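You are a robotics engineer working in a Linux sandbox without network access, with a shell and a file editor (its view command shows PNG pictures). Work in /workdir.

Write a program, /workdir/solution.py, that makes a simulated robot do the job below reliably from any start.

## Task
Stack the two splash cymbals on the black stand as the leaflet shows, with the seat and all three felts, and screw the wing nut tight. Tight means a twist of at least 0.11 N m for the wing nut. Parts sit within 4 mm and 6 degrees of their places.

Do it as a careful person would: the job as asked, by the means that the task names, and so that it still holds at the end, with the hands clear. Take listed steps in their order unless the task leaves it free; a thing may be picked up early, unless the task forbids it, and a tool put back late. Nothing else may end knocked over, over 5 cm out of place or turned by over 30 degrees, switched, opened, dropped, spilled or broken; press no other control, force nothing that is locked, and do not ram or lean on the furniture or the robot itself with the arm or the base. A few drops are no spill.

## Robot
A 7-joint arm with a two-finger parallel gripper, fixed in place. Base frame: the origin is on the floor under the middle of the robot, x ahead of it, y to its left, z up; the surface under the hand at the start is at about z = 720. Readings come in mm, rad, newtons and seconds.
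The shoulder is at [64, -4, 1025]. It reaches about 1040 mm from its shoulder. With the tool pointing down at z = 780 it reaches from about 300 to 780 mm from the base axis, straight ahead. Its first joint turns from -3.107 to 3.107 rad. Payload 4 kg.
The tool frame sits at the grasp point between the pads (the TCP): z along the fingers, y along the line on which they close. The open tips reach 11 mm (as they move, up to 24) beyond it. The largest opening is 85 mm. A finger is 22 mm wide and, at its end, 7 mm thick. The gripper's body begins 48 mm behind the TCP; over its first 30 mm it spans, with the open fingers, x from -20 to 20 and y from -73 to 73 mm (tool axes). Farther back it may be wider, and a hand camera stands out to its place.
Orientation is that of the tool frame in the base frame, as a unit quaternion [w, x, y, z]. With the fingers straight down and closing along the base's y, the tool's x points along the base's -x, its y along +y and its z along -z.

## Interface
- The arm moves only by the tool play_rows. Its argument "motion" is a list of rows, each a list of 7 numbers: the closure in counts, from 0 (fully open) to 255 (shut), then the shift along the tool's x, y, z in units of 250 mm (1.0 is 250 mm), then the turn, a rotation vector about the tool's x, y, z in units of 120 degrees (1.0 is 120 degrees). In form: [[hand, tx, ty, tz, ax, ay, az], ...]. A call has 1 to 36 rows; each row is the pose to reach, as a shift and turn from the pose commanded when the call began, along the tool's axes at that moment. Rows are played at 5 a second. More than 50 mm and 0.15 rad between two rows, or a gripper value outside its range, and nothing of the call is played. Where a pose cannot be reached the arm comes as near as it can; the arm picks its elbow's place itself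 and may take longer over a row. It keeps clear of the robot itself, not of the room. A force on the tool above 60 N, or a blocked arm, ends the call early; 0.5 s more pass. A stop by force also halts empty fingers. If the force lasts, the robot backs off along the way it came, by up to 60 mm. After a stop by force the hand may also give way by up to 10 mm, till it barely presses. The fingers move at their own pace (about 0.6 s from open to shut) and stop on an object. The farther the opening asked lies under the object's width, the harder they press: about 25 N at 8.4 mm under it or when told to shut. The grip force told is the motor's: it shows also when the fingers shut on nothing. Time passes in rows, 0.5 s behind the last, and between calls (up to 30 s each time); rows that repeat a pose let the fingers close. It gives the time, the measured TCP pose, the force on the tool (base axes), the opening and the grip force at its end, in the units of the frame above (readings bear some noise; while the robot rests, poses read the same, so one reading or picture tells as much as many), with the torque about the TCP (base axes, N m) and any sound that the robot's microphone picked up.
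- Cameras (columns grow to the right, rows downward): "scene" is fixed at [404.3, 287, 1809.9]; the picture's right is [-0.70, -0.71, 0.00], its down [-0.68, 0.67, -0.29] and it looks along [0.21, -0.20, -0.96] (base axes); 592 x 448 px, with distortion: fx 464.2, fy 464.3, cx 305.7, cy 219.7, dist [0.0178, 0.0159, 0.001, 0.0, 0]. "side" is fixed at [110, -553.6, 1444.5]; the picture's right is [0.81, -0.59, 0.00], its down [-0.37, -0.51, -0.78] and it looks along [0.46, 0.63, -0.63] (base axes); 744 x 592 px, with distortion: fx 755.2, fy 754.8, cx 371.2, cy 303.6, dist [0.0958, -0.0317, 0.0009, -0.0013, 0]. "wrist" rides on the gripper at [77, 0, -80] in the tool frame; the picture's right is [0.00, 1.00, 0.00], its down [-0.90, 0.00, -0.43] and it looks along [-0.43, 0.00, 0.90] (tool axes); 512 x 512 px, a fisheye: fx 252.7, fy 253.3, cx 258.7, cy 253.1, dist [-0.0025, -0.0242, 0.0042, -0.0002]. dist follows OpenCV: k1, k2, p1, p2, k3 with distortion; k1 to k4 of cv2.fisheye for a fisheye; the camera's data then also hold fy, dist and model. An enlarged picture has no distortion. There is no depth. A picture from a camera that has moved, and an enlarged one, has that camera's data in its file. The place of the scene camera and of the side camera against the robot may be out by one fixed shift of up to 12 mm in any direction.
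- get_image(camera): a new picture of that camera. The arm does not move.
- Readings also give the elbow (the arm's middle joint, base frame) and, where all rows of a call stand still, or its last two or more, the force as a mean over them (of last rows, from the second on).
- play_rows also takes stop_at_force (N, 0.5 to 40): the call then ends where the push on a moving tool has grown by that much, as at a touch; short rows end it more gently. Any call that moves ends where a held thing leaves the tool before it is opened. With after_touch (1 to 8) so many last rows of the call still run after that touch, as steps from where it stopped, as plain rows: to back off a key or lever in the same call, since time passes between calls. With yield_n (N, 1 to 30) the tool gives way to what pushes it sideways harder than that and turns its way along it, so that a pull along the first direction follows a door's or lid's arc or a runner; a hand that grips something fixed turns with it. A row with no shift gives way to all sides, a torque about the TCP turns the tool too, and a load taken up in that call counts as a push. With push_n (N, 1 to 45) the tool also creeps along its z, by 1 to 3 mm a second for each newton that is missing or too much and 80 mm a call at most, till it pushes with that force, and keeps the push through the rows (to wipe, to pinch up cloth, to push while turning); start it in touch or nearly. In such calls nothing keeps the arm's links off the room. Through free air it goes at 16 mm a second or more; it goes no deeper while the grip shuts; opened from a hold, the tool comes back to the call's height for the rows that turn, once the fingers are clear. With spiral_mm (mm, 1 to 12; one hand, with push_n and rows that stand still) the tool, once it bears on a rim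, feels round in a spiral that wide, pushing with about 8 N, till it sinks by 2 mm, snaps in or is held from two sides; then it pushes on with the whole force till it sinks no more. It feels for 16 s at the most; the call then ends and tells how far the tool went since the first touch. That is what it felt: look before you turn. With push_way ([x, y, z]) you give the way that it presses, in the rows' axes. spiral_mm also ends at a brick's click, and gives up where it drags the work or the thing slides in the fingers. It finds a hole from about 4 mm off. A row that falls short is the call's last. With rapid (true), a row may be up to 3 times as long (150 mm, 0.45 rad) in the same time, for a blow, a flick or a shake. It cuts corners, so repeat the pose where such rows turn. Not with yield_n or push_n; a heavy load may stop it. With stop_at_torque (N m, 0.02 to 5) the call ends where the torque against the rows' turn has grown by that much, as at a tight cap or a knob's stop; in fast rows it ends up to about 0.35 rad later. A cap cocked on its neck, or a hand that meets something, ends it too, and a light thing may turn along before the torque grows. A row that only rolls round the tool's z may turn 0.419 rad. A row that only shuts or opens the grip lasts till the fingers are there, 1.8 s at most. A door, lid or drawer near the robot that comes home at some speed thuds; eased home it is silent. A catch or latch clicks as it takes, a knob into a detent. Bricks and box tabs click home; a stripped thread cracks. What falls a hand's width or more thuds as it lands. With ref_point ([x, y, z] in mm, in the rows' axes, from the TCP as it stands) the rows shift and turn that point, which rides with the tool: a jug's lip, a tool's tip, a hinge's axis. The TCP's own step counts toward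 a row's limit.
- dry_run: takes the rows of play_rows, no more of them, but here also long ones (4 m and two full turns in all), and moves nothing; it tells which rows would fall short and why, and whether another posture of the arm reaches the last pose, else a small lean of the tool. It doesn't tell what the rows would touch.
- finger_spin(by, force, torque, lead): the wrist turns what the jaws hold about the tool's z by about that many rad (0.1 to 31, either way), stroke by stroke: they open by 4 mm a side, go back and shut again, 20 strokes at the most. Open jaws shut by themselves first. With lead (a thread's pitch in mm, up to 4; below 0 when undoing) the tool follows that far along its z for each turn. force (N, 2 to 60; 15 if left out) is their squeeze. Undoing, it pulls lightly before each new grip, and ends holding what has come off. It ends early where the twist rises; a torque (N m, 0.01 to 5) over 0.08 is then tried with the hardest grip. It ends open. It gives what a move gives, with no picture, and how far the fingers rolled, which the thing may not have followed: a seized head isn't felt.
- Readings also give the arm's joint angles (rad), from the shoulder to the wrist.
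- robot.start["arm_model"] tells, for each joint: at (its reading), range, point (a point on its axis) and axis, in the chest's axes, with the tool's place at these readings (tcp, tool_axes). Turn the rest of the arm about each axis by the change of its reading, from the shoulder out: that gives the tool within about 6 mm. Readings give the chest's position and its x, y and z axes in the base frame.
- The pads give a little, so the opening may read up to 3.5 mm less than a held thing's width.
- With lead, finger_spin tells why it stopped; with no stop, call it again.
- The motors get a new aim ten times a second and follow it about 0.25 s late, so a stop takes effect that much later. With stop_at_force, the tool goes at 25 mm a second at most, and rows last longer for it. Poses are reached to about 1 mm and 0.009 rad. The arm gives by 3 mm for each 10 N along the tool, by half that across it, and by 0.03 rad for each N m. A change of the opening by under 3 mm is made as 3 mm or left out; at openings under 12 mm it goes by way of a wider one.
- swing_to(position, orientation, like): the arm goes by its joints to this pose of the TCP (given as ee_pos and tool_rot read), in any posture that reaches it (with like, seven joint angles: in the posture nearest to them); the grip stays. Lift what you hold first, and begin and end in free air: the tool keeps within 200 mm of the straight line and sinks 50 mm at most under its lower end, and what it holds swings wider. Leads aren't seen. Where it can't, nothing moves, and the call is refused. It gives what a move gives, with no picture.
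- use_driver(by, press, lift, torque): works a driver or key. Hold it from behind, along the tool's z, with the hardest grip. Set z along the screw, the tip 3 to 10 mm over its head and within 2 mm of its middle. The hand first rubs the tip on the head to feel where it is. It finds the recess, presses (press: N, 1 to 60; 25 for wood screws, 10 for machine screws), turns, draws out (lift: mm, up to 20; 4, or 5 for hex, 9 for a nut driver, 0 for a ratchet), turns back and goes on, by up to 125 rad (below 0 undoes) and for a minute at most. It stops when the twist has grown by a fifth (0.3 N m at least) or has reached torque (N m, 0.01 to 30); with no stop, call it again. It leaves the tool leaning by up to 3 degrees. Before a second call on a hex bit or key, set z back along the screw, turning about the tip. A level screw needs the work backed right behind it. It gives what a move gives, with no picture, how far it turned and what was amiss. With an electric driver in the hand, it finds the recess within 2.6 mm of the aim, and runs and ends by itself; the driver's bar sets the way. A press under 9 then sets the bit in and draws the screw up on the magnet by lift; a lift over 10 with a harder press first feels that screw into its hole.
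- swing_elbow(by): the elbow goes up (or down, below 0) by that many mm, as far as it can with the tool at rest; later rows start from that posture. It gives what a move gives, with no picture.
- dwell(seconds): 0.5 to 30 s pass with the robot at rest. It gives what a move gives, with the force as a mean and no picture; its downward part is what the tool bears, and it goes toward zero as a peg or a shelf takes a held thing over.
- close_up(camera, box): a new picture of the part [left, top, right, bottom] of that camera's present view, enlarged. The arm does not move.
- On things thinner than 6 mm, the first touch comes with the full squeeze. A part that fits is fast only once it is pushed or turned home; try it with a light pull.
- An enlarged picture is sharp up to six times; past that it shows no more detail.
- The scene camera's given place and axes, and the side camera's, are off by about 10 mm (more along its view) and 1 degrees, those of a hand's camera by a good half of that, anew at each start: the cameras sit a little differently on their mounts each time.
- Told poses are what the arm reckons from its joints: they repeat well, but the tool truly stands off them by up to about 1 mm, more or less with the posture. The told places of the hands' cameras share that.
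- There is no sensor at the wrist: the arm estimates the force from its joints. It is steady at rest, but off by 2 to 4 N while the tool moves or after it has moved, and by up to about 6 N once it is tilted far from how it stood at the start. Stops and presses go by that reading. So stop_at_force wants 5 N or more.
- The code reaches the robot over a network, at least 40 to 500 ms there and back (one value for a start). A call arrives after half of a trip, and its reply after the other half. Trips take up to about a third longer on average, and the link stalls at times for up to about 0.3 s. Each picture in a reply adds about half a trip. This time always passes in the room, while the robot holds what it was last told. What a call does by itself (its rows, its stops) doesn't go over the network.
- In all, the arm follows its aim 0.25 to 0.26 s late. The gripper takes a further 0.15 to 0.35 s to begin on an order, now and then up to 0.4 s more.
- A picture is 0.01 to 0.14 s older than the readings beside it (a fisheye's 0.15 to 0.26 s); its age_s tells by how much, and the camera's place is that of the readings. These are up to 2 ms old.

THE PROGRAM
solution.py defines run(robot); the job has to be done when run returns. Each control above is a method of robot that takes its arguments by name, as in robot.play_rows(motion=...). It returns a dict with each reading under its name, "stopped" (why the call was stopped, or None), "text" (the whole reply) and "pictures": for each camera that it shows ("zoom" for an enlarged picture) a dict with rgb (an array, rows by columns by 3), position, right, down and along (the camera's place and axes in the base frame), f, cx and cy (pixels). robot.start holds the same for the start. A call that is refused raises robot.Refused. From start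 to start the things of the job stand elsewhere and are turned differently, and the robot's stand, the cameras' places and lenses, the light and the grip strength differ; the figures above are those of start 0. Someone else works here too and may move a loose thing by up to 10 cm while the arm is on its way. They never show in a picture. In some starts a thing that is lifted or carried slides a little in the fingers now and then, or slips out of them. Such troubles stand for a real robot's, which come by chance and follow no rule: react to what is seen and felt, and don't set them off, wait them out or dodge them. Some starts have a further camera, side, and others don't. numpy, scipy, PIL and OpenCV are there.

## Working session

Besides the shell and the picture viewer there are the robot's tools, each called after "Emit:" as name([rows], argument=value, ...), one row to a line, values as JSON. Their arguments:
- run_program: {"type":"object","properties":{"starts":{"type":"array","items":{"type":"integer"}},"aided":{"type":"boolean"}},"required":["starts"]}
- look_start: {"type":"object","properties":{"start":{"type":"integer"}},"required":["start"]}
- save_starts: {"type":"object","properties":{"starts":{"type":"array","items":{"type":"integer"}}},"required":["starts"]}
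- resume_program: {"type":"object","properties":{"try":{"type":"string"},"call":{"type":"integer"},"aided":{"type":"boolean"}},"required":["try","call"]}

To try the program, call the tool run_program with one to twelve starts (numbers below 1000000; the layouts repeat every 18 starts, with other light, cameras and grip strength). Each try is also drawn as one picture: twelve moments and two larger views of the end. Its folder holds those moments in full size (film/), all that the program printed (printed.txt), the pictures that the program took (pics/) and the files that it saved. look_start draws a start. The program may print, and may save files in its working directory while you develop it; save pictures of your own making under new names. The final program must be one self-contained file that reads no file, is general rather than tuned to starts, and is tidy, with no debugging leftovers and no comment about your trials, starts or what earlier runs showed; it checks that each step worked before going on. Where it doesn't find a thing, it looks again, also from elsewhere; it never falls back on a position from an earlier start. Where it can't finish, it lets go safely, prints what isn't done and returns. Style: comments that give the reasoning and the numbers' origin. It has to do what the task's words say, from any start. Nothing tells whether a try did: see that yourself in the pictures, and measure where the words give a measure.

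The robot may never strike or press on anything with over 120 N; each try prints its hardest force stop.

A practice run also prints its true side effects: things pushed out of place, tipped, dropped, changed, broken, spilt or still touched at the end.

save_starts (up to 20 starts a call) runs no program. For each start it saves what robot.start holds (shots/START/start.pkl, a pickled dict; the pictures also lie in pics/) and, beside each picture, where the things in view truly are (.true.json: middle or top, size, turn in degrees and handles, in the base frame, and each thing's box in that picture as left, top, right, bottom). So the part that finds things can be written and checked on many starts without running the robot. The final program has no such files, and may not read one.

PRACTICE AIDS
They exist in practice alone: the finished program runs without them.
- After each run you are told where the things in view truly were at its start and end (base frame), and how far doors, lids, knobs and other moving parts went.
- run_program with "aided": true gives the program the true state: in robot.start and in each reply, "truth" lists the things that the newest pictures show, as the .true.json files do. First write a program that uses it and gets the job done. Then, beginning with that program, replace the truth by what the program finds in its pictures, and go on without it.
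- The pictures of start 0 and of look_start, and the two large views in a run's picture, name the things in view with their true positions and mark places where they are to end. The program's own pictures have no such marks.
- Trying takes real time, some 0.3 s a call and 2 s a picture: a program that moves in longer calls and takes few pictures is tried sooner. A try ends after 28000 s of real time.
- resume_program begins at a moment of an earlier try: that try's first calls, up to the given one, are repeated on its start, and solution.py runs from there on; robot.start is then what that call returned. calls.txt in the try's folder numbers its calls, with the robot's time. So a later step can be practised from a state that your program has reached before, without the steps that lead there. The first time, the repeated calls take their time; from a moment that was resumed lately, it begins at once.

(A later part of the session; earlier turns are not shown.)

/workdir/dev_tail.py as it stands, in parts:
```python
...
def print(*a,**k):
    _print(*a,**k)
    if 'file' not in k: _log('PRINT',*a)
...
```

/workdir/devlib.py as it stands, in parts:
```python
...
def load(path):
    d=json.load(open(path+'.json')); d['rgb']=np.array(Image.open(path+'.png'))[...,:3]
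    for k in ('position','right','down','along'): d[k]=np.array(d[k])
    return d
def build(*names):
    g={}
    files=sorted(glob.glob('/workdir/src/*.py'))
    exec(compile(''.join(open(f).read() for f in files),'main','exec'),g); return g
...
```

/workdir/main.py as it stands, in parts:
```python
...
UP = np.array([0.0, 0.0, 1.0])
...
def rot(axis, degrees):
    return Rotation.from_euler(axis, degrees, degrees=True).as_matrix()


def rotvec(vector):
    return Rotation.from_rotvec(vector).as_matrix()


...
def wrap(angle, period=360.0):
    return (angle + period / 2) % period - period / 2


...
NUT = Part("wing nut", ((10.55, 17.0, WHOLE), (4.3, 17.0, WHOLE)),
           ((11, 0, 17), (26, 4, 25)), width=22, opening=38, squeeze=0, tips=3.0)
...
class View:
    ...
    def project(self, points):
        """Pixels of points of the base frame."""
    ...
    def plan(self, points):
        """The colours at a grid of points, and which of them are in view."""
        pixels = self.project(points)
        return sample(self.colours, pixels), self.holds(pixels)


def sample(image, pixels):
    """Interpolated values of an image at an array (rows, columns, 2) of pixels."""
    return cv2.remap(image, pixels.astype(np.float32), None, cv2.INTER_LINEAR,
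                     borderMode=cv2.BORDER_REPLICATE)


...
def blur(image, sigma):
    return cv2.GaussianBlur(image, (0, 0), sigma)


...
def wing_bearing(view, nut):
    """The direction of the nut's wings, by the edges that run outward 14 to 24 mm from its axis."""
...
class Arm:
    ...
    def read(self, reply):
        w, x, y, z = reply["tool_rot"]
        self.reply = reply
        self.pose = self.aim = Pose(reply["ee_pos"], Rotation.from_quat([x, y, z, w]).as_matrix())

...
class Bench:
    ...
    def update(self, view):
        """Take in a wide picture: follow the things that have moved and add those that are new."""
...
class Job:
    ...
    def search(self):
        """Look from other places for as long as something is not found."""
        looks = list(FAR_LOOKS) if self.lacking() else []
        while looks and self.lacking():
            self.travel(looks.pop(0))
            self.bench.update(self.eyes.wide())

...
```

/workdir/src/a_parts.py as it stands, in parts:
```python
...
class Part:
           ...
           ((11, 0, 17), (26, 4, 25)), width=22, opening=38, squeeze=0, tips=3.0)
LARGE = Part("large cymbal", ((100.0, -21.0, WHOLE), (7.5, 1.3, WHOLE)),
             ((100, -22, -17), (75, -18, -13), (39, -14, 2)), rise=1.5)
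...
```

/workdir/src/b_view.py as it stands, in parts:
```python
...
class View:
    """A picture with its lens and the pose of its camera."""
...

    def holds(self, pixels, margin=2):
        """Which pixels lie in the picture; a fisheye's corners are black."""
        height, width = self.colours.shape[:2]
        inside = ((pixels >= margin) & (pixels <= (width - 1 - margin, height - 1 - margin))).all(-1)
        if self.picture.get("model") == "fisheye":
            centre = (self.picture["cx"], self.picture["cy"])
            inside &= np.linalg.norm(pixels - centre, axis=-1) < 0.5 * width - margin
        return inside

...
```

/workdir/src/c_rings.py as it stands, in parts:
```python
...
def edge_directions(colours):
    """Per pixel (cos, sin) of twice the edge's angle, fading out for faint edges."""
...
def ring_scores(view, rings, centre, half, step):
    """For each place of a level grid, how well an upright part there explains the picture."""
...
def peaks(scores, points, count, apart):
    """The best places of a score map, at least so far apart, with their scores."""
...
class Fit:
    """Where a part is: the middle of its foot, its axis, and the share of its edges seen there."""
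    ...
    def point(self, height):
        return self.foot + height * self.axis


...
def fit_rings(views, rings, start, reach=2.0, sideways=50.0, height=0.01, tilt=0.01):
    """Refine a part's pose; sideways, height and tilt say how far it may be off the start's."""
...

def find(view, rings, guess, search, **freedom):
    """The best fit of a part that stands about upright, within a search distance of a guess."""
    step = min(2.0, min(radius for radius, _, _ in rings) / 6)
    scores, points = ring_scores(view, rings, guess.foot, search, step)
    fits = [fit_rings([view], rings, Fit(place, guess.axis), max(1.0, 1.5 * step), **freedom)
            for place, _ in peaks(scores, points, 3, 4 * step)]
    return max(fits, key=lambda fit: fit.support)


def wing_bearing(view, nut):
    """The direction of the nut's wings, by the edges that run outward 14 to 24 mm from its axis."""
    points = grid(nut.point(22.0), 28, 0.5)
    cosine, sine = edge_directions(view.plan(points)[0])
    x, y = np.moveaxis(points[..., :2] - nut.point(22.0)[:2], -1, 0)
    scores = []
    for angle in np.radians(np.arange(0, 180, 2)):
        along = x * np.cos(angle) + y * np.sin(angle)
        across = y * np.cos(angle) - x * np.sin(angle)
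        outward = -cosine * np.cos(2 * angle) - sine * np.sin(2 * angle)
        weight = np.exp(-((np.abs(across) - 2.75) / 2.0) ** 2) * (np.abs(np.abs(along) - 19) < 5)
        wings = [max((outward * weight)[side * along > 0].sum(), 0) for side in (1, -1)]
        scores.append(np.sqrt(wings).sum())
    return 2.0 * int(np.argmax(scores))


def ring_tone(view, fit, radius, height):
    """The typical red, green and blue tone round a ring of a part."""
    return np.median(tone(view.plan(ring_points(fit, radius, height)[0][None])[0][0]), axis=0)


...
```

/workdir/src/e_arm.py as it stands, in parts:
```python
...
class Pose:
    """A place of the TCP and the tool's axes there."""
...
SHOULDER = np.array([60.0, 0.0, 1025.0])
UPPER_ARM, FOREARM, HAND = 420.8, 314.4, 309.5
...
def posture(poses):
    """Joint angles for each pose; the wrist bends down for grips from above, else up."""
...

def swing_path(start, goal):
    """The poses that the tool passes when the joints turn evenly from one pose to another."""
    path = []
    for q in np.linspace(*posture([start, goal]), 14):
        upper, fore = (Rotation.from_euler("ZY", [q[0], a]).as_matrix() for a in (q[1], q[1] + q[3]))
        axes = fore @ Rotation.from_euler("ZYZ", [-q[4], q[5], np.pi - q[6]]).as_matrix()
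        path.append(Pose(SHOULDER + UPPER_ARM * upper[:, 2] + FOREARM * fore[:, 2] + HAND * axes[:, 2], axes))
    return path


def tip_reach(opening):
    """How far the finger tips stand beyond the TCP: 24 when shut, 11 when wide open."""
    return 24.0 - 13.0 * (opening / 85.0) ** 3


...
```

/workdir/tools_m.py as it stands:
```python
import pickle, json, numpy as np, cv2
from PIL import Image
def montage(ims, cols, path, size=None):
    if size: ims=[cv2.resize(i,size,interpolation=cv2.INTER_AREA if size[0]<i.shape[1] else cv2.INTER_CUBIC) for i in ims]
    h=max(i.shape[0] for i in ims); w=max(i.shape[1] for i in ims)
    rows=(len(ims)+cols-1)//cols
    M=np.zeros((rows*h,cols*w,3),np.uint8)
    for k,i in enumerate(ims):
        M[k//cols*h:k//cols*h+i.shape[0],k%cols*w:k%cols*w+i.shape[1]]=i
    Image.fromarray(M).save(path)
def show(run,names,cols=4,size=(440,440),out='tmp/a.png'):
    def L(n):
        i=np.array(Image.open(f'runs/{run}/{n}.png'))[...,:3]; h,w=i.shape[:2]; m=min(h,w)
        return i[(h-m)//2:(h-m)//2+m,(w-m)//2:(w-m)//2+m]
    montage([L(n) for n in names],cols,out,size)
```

View /workdir/tmp/a.png

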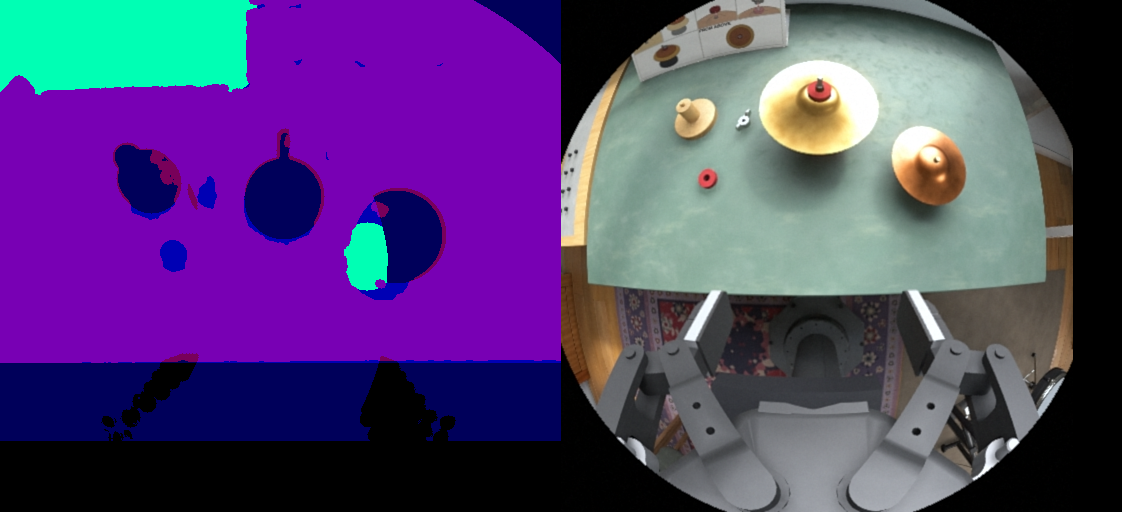

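```bash
cd /workdir && python3 - <<'EOF'
import re
p='src/c_rings.py'; s=open(p).read()
old=s[s.index('def find(view'):s.index('def wing_bearing')]
new='''def find(view, rings, guess, search, tilt=0.01, height=None):
    """The best fit of a part that stands about as guessed, within a search distance.

    The camera's errors change a part's apparent size by up to 3 %.  So unless the height itself
    is asked for, the distance is left free, and the fit then slid to the guess's height."""
    step = min(2.0, min(radius for radius, _, _ in rings) / 6)
    scores, points = ring_scores(view, rings, guess.foot, search, step)
    freedom = height or 0.03 * np.linalg.norm(view.position - guess.foot)
    fits = [fit_rings([view], rings, Fit(place, guess.axis), max(1.0, 1.5 * step, 0.04 * rings[0][0]),
                      height=freedom, tilt=tilt) for place, _ in peaks(scores, points, 3, 4 * step)]
    best = max(fits, key=lambda fit: fit.support)
    return best if height else Fit(view.slide(best.foot, guess.foot[2]), best.axis, best.support)


'''
s=s.replace(old,new); open(p,'w').write(s)
p='src/b_view.py'; s=open(p).read()
s=s.replace('''    def holds(self''','''    def slide(self, point, z):
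        """The point at another height that shows in the same pixel."""
        return self.position + (point - self.position) * (z - self.position[2]) / (point[2] - self.position[2])

    def unsquashed(self, pose, ratio):
        """The view as if what the jaws have squashed to a share of its width were round again."""
        view, across = copy(self), pose.axes[:, 1]
        view.axes = self.axes + (ratio - 1) * np.outer(across, across @ self.axes)
        view.position = self.position + (1 / ratio - 1) * across * (across @ (self.position - pose.position))
        return view

    def holds(self''')
open(p,'w').write(s)
EOF
cat > t8.py <<'EOF'
from devlib import *
g=build(); globals().update(g)
def pics(run):
    return sorted(glob.glob(f'runs/{run}/pics/*_zoom.png'))
def views(run):
    D,M=pickle.load(open(f'runs/{run}/data.pkl','rb')); P=[load(f[:-4]) for f in pics(run)]
    for d in D:
        best=None
        for p in P:
            e=np.linalg.norm(p['position']-d['pos'])+300*np.linalg.norm(p['along']-d['axes'][:,2])
            if e<45:
                v=View(p); v.position=d['pos']; v.axes=d['axes']
                try: F=fit_rings([v],d['rings'],Fit(d['foot'],d['axis']),0.7,0.01)
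                except Exception: continue
                e=e/200+abs(F.support-d['support'])
                if best is None or e<best[0]: best=(e,v)
        if best: yield d,best[1]
if __name__=='__main__':
  for s in (36,40,43):
    for d,v in views(f'014_start{s}'):
        if d['tag'].startswith(('see_cymbal','find_stand','carry_cymbal','aim')) or (d['tag'].startswith('find_rod') and v.position[2]>1500):
            k=dict(d['k']); 
            if d['tag'].startswith('see'): k['tilt']=6
            F=find(v,d['rings'],Fit(*d['guess']),d['search'],**k)
            nm={'large':'large','small':'small','stand':'cymbal stand','tip':'cymbal stand'}.get(d['tag'].split('_')[-1],'cymbal stand')
            T=[t for t in d['truth'] or [] if t['name'].startswith(nm)]
            print(s,d['n'],d['tag'],'old',d['foot'].round(1),'%.2f'%d['support'],'new',F.foot.round(1),'%.1f %.2f'%(F.tilt,F.support),T and (T[0]['centre'],T[0]['tilt']))
EOF
python3 t8.py | awk '!(/find_stand/ && (NR%4))' | cut -c1-170
```

```text
36 11 find_stand_stand old [684.1  82.3 720. ] 0.35 new [675.9  81.  720. ] 0.0 0.33 ([690.0, 80.0, 795.0], 0)
36 22 find_stand_stand old [ 674.5 -269.1  720. ] 0.27 new [ 674.5 -269.1  720. ] 0.0 0.27 ([690.0, 80.0, 795.0], 0)
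36 40 carry_cymbal_large old [674.3 345.5 789.6] 0.78 new [674.3 345.7 789.6] 0.3 0.80 ([677.0, 344.0, 780.0], 0)
36 41 find_rod_felt old [671.7  90.3 813. ] 0.73 new [671.4  90.4 813. ] 1.3 0.81 ([690.0, 80.0, 796.0], 0)
36 42 find_rod_tip old [672.6  89.6 871. ] 0.99 new [672.6  89.6 871. ] 0.0 0.99 ([690.0, 80.0, 796.0], 0)
36 43 see_cymbal_large old [684.8 348.2 789.6] 0.62 new [685.  348.  789.6] 1.4 0.95 ([677.0, 344.0, 780.0], 0)
36 44 see_cymbal_large old [684.7 348.2 789.6] 0.54 new [685.  348.  789.6] 1.4 0.94 ([677.0, 344.0, 780.0], 0)
36 45 see_cymbal_large old [694.9  83.9 880.7] 0.45 new [698.1  84.  880.7] 9.3 0.82 ([695.0, 80.0, 869.0], 9)
36 46 see_cymbal_large old [691.7  82.4 881.1] 0.45 new [694.9  82.3 881.1] 9.3 0.82 ([692.0, 79.0, 869.0], 9)
36 47 see_cymbal_large old [696.1  83.2 858.7] 0.48 new [694.8  83.1 858.7] 9.2 0.88 ([692.0, 79.0, 847.0], 9)
36 48 see_cymbal_large old [692.3  83.  858.5] 0.46 new [691.2  83.  858.5] 9.3 0.83 ([689.0, 79.0, 847.0], 9)
36 51 find_stand_large old [688.4  80.3 825.7] 0.41 new [689.6  80.5 825.7] 0.0 1.00 ([690.0, 79.0, 816.0], 0)
36 59 find_stand_large old [690.5  80.  825.7] 0.49 new [689.5  80.1 825.7] 0.0 1.00 ([690.0, 79.0, 816.0], 0)
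36 70 carry_cymbal_small old [ 716.1 -257.   789.6] 0.76 new [ 716.4 -257.1  789.6] 0.1 0.84 ([714.0, -256.0, 781.0], 0)
36 71 find_rod_felt old [673.5  89.7 827.2] 0.79 new [673.1  89.8 827.2] 1.1 0.89 ([690.0, 80.0, 795.0], 0)
36 72 find_rod_tip old [672.6  89.6 871. ] 0.99 new [672.6  89.6 871. ] 0.0 0.99 ([690.0, 80.0, 795.0], 0)
36 73 see_cymbal_small old [ 705.1 -253.1  789.6] 0.49 new [ 704.  -251.8  789.6] 1.4 0.93 ([714.0, -256.0, 781.0], 0)
36 74 see_cymbal_small old [ 705.2 -253.   789.6] 0.51 new [ 704.  -251.8  789.6] 1.4 0.90 ([714.0, -256.0, 781.0], 0)
36 75 see_cymbal_small old [692.7  83.9 881. ] 0.45 new [691.5  83.9 881. ] 10.9 0.89 ([691.0, 84.0, 871.0], 11)
36 76 see_cymbal_small old [685.4  80.  880.6] 0.45 new [688.   79.5 880.6] 11.0 0.91 ([688.0, 79.0, 871.0], 11)
36 77 see_cymbal_small old [692.9  79.4 881.1] 0.43 new [691.7  79.4 881.1] 10.9 0.89 ([691.0, 79.0, 871.0], 11)
36 78 see_cymbal_small old [689.   79.4 859. ] 0.42 new [687.9  79.4 859. ] 11.1 0.77 ([688.0, 79.0, 849.0], 11)
36 84 find_stand_large old [689.4  73.3 825.7] 0.18 new [690.4  66.  825.7] 0.0 0.20 ([690.0, 79.0, 816.0], 0)
36 95 find_stand_large old [696.9  65.  825.7] 0.25 new [692.6  60.6 825.7] 0.0 0.31 ([690.0, 79.0, 816.0], 0)
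36 105 find_stand_large old [696.2  80.2 825.7] 0.24 new [695.3  80.  825.7] 0.0 0.23 ([690.0, 79.0, 816.0], 0)
40 1 find_stand_stand old [683.   2. 720.] 0.56 new [683.9   1.9 720. ] 0.0 0.76 ([681.0, -7.0, 795.0], 0)
40 22 find_stand_stand old [682.5  -6.4 720. ] 0.71 new [682.2  -6.4 720. ] 0.0 0.82 ([681.0, -7.0, 796.0], 0)
40 38 carry_cymbal_large old [714.9 259.  789.6] 0.90 new [714.9 259.  789.6] 0.2 0.89 ([717.0, 258.0, 780.0], 0)
40 39 find_rod_felt old [688.  -34.7 813. ] 0.59 new [687.9 -35.4 813. ] 0.9 0.88 ([681.0, -7.0, 796.0], 0)
40 40 find_rod_tip old [687.7 -35.7 871. ] 1.00 new [687.7 -35.7 871. ] 0.0 1.00 ([681.0, -7.0, 796.0], 0)
40 41 see_cymbal_large old [716.6 267.7 789.6] 0.42 new [716.6 267.7 789.6] 1.3 1.00 ([717.0, 258.0, 780.0], 0)
40 42 see_cymbal_large old [716.6 267.7 789.6] 0.44 new [716.6 267.7 789.6] 1.3 0.98 ([717.0, 258.0, 780.0], 0)
40 43 see_cymbal_large old [686.9  -8.4 880.3] 0.38 new [686.9  -8.3 880.3] 8.1 0.96 ([684.0, -8.0, 869.0], 9)
40 55 carry_cymbal_small old [ 588.4 -207.1  789.6] 0.92 new [ 588.4 -207.1  789.6] 0.1 0.92 ([587.0, -208.0, 781.0], 0)
40 59 carry_cymbal_small old [ 588.4 -207.1  789.6] 0.92 new [ 588.4 -207.1  789.6] 0.1 0.92 ([587.0, -208.0, 781.0], 0)
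40 63 carry_cymbal_small old [ 588.4 -207.1  789.6] 0.92 new [ 588.4 -207.2  789.6] 0.1 0.92 ([587.0, -208.0, 781.0], 0)
40 67 carry_cymbal_small old [ 588.4 -207.   789.6] 0.92 new [ 588.4 -207.1  789.6] 0.1 0.92 ([587.0, -208.0, 781.0], 0)
40 71 carry_cymbal_small old [ 588.4 -207.1  789.6] 0.92 new [ 588.4 -207.1  789.6] 0.1 0.92 ([587.0, -208.0, 781.0], 0)
40 75 carry_cymbal_small old [ 588.3 -206.8  789.6] 0.91 new [ 588.3 -206.8  789.6] 0.1 0.91 ([587.0, -208.0, 781.0], 0)
43 1 find_stand_stand old [723.2  17.2 720. ] 0.50 new [723.9  17.6 720. ] 0.0 0.84 ([721.0, 21.0, 795.0], 0)
43 13 find_stand_stand old [725.   19.5 720. ] 0.85 new [725.1  19.6 720. ] 0.0 0.85 ([721.0, 21.0, 795.0], 0)
43 31 find_stand_stand old [724.8  19.7 720. ] 0.58 new [724.4  19.1 720. ] 0.0 0.74 ([721.0, 21.0, 796.0], 0)
43 35 find_stand_stand old [724.8  25.  720. ] 0.72 new [724.8  25.  720. ] 0.0 0.72 ([721.0, 21.0, 796.0], 0)
43 48 find_stand_stand old [ 890.1 -313.4  720. ] 0.22 new [ 880.9 -312.7  720. ] 0.0 0.26 ([721.0, 21.0, 796.0], 0)
43 52 find_stand_stand old [723.5  13.7 720. ] 0.51 new [723.4  14.5 720. ] 0.0 0.86 ([721.0, 21.0, 796.0], 0)
43 60 find_stand_stand old [ 834.7 -284.3  720. ] 0.32 new [ 841.6 -280.   720. ] 0.0 0.38 ([721.0, 21.0, 796.0], 0)
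43 64 find_stand_stand old [724.9  25.1 720. ] 0.69 new [724.9  25.1 720. ] 0.0 0.73 ([721.0, 21.0, 796.0], 0)
43 75 find_stand_stand old [725.3  19.4 720. ] 0.80 new [725.2  19.5 720. ] 0.0 0.79 ([721.0, 21.0, 796.0], 0)
43 77 carry_cymbal_large old [664.7 320.8 789.6] 0.75 new [664.8 321.2 789.6] 0.2 0.85 ([666.0, 321.0, 780.0], 0)
43 78 find_rod_felt old [739.9  22.  813. ] 0.83 new [739.8  22.1 813. ] 0.7 0.89 ([721.0, 21.0, 796.0], 0)
43 79 find_rod_tip old [735.4  22.4 871. ] 0.97 new [735.4  22.4 871. ] 0.0 0.97 ([721.0, 21.0, 796.0], 0)
43 80 see_cymbal_large old [673.8 319.5 789.6] 0.64 new [673.7 319.2 789.6] 0.7 0.95 ([666.0, 321.0, 780.0], 0)
43 81 see_cymbal_large old [673.7 319.4 789.6] 0.65 new [673.7 319.2 789.6] 0.7 0.95 ([666.0, 321.0, 780.0], 0)
43 82 see_cymbal_large old [730.4  17.3 880.9] 0.33 new [729.9  17.4 880.9] 13.3 0.61 ([727.0, 20.0, 860.0], 15)
43 86 find_stand_stand old [723.   19.3 720. ] 0.47 new [715.8  18.8 720. ] 0.0 0.49 ([721.0, 21.0, 795.0], 0)
43 90 find_stand_stand old [ 842.6 -271.9  720. ] 0.29 new [ 842.7 -272.   720. ] 0.0 0.32 ([721.0, 21.0, 795.0], 0)
43 94 find_stand_stand old [ 684.  -139.9  720. ] 0.20 new [ 683.1 -139.6  720. ] 0.0 0.25 ([721.0, 21.0, 795.0], 0)
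43 98 find_stand_stand old [727.   15.3 720. ] 0.38 new [728.3  16.  720. ] 0.0 0.65 ([721.0, 21.0, 795.0], 0)
43 107 find_stand_stand old [ 849.3 -291.7  720. ] 0.28 new [ 844.1 -286.2  720. ] 0.0 0.31 ([721.0, 21.0, 795.0], 0)
43 111 find_stand_stand old [ 807.4 -278.9  720. ] 0.27 new [ 804.3 -274.8  720. ] 0.0 0.31 ([721.0, 21.0, 795.0], 0)
43 115 find_stand_stand old [ 685.2 -134.6  720. ] 0.24 new [ 685.1 -134.   720. ] 0.0 0.25 ([721.0, 21.0, 795.0], 0)
43 121 find_stand_stand old [ 835.9 -272.9  720. ] 0.32 new [ 842.1 -278.6  720. ] 0.0 0.34 ([721.0, 21.0, 795.0], 0)
43 125 find_stand_stand old [ 829.9 -264.7  720. ] 0.33 new [ 830.1 -263.9  720. ] 0.0 0.32 ([721.0, 21.0, 795.0], 0)
43 129 find_stand_stand old [967.  477.2 720. ] 0.21 new [967.3 477.8 720. ] 0.0 0.23 ([721.0, 21.0, 795.0], 0)
43 133 find_stand_stand old [727.5  16.1 720. ] 0.45 new [728.5  15.6 720. ] 0.0 0.69 ([721.0, 21.0, 795.0], 0)
43 139 find_stand_stand old [ 829.8 -271.8  720. ] 0.30 new [ 830.  -276.2  720. ] 0.0 0.34 ([721.0, 21.0, 795.0], 0)
43 143 find_stand_stand old [ 688.9 -146.7  720. ] 0.27 new [ 688.9 -146.8  720. ] 0.0 0.28 ([721.0, 21.0, 795.0], 0)
43 147 find_stand_stand old [725.   24.9 720. ] 0.64 new [725.   24.9 720. ] 0.0 0.64 ([721.0, 21.0, 795.0], 0)
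```

```bash
cd /workdir && python3 - <<'EOF'
p='src/e_arm.py'; s=open(p).read()
old=s[s.index('def swing_path'):s.index('def tip_reach')]
new='''def tool_pose(q):
    """The pose that seven joint angles give."""
    upper = Rotation.from_euler("ZYZ", [q[0], q[1], -q[2]]).as_matrix()
    fore = upper @ rotvec([0, q[3], 0])
    axes = fore @ Rotation.from_euler("ZYZ", [-q[4], q[5], np.pi - q[6]]).as_matrix()
    return Pose(SHOULDER + UPPER_ARM * upper[:, 2] + FOREARM * fore[:, 2] + HAND * axes[:, 2], axes)


def swing_path(*postures):
    """The poses that the tool passes when the joints turn evenly from posture to posture."""
    return [tool_pose(q) for a, b in zip(postures, postures[1:]) for q in np.linspace(a, b, 16)]


'''
open(p,'w').write(s.replace(old,new))
EOF
cat > t9.py <<'EOF'
from t8 import *
import re
for l in open('runs/014_start43/log.txt'):
    m=re.search(r'joint angles: (\[.*?\])',l)
    if m: q=eval(m.group(1)); print(q,tool_pose(q).position)
print(tool_pose([0.841, 0.26, -0.003, 1.484, 0.0, 1.398, 2.297]).position,tool_pose([0.841, 0.26, -0.003, 1.484, 0.0, 1.398, 2.297]).axes)
D,M=pickle.load(open('runs/014_start36/data.pkl','rb'))
for n in (262,269,272,279,282,289,292):
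    try: v=View(load(f'runs/014_start36/pics/{n}_zoom'),M['wrist'])
    except Exception: continue
    F=find(v,NUT.rings,Fit([691,81,861]),6)
    print(n,F.foot,F.support,wing_bearing(v,F),wing_bearing(v,Fit([691.9,81.8,862.1])),find(v,NUT.rings,Fit([691,81,861]),6,height=5).foot)
EOF
python3 t9.py
```

```text
[0.182, 0.969, 0.283, 0.742, -0.492, 1.414, 1.438] [727.3  137.82 927.04]
[ 337.64  312.14 1067.97] [[-1.  0. -0.]
 [ 0.  1.  0.]
 [ 0.  0. -1.]]
262 [690.67  79.6  861.  ] 0.9610875248908997 52.0 52.0 [690.64  79.54 860.93]
269 [688.78  82.08 861.  ] 0.9211917519569397 90.0 102.0 [688.74  82.26 860.78]
272 [691.72  81.59 861.  ] 0.9248815178871155 100.0 88.0 [692.1   81.06 860.21]
279 [688.79  81.41 861.  ] 0.9143447875976562 56.0 54.0 [688.64  82.2  860.07]
282 [691.71  80.41 861.  ] 0.9493969678878784 160.0 64.0 [691.3   79.43 859.77]
289 [689.44  80.17 861.  ] 0.9314839243888855 44.0 42.0 [688.52  81.08 859.49]
292 [691.33  80.4  861.  ] 0.9379507899284363 142.0 142.0 [690.38  79.42 859.38]
```

```bash
cd /workdir && cat > t10.py <<'EOF'
from t8 import *
D,M=pickle.load(open('runs/014_start36/data.pkl','rb'))
v=View(load('runs/014_start36/pics/292_zoom'),M['wrist']); F=find(v,NUT.rings,Fit([691,81,861]),6,height=5)
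ims=[]
w=rot('z',131)[:,0]; n=np.cross(UP,w); n*=np.sign(n@(v.position-F.foot))
for off in (2.5,-2.5):
    z,r=np.mgrid[32:-4:-0.08,-30:30:0.08]
    P=F.foot+r[...,None]*w+z[...,None]*UP+off*n
    im=v.plan(P)[0].astype(np.uint8).copy()
    for k in range(-30,31,5): cv2.line(im,(int((k+30)/0.08),0),(int((k+30)/0.08),im.shape[0]),(0,255,255) if k%10==0 else (0,120,120),1)
    for k in range(0,31,5): cv2.line(im,(0,int((32-k)/0.08)),(im.shape[1],int((32-k)/0.08)),(0,255,255) if k%10==0 else (0,120,120),1)
    ims.append(im)
montage(ims,2,'tmp/a.png')
EOF
python3 t10.py
```

```text
(no output)
```

View /workdir/tmp/a.png

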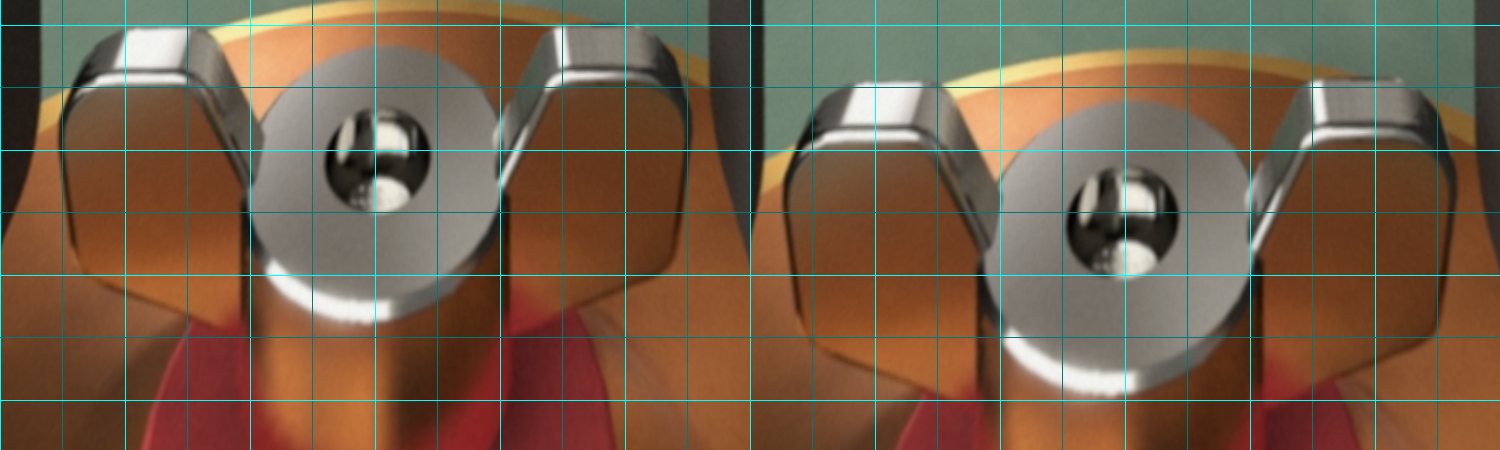

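```bash
cd /workdir && python3 - <<'EOF'
p='src/c_rings.py'; s=open(p).read()
old=s[s.index('def wing_bearing'):s.index('def ring_tone')]
new='''def strokes(corners, count=4):
    """Short pieces (n, 2, 3) of the line through some corners."""
    points = np.concatenate([np.linspace(a, b, count + 1) for a, b in zip(corners, corners[1:])])
    pieces = np.stack([points[:-1], points[1:]], 1)
    return pieces[np.ptp(pieces, axis=1).any(1)]


def stroke_scores(view, pieces, slack):
    """For each set of short lines (sets, n, 2, 3), how well the picture's edges run along them."""
    pixels = view.project(pieces)
    right, down = np.moveaxis(pixels[:, :, 1] - pixels[:, :, 0], -1, 0)
    length = np.hypot(right, down) + 1e-6
    pixel = np.linalg.norm(pieces[0, 0, 0] - view.position) / view.picture["f"]
    field = sample(blur(np.dstack(edge_directions(view.colours)), slack / pixel), pixels.mean(2))
    along = field[..., 0] * (right ** 2 - down ** 2) - field[..., 1] * 2 * right * down
    return (along / length).sum(1) / length.sum(1)


def wing_strokes():
    return np.concatenate([strokes([(end * r, face, z) for r, z in WING])
                           for end in (1, -1) for face in (2.5, -2.5)])


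def wing_bearing(view, nut):
    """The direction of an upright nut's wings."""
    angles = np.arange(0.0, 180, 2)
    outlines = np.array([nut.foot + wing_strokes() @ rot("z", angle).T for angle in angles])
    return float(angles[stroke_scores(view, outlines, 0.5).argmax()])


'''
open(p,'w').write(s.replace(old,new))
p='src/a_parts.py'; s=open(p).read()
s=s.replace('''LARGE = Part(''','''WING = ((10.0, 17.0), (15.0, 25.2), (22.5, 25.0), (25.0, 21.5), (23.6, 10.0))     # (radius, height)
LARGE = Part(''')
open(p,'w').write(s)
EOF
cat > t9.py <<'EOF'
from t8 import *
D,M=pickle.load(open('runs/014_start36/data.pkl','rb'))
def sc(v,F):
    a=np.arange(0.,180,2); o=np.array([F.foot+wing_strokes()@rot('z',x).T for x in a]); s=stroke_scores(v,o,0.5); b=a[s.argmax()]
    return '%d %.2f/%.2f'%(b,s.max(),s[np.abs(wrap(a-b,180))>20].max())
for n in (262,269,272,279,282,289,292):
    v=View(load(f'runs/014_start36/pics/{n}_zoom'),M['wrist'])
    F=find(v,NUT.rings,Fit([691,81,861]),6,height=5)
    print(n,sc(v,F))
for s in (36,38,40,43):
    for d,v in views(f'014_start{s}'):
        if d['tag'].endswith('_nut') and d['support']>0.55:
            F=find(v,d['rings'],Fit(*d['guess']),d['search'])
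            T=[t for t in d['truth'] or [] if t['name']=='wing nut']
            print(s,d['n'],d['tag'][:6],'%.2f %.2f'%(d['support'],F.support),sc(v,F),T and T[0]['yaw']%180)
EOF
python3 t9.py | paste - - | cut -c1-120
```

```text
262 52 0.31/0.07	269 90 0.35/0.06
272 90 0.34/0.06	279 64 0.35/0.04
282 64 0.43/0.04	289 132 0.40/0.05
292 132 0.32/0.06	36 5 find_g 0.62 0.63 50 0.17/0.11 29.0
36 14 find_g 0.88 0.88 30 0.41/0.05 29.0	36 98 sight_ 0.92 0.91 30 0.27/0.01 29.0
36 99 sight_ 0.95 0.96 30 0.37/0.10 29.0	36 102 line_u 0.93 0.93 164 0.48/0.08 163.0
38 5 find_g 0.65 0.65 42 -0.02/-0.05 157.0	38 13 find_g 0.92 0.91 158 0.34/0.02 157.0
40 3 find_g 0.56 0.55 14 0.19/0.15 153.0	40 9 find_g 0.95 0.95 154 0.41/0.08 153.0
43 3 find_g 0.66 0.89 174 0.53/0.19 173.0	43 10 find_g 0.88 0.89 174 0.42/0.14 173.0
43 69 sight_ 0.96 0.96 174 0.33/0.01 173.0	43 70 sight_ 0.96 0.93 172 0.38/0.02 173.0
43 72 find_g 0.89 0.89 170 0.41/0.06 171.0	43 73 sight_ 0.93 0.93 172 0.31/0.01 171.0
43 74 sight_ 0.97 0.97 172 0.33/0.07 171.0	43 76 find_g 0.88 0.88 164 0.49/0.10 164.0
43 100 sight_ 0.95 0.95 164 0.35/0.03 164.0	43 101 sight_ 0.97 0.98 164 0.35/0.07 164.0
43 105 find_g 0.87 0.88 2 0.47/0.19 2.0	
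```

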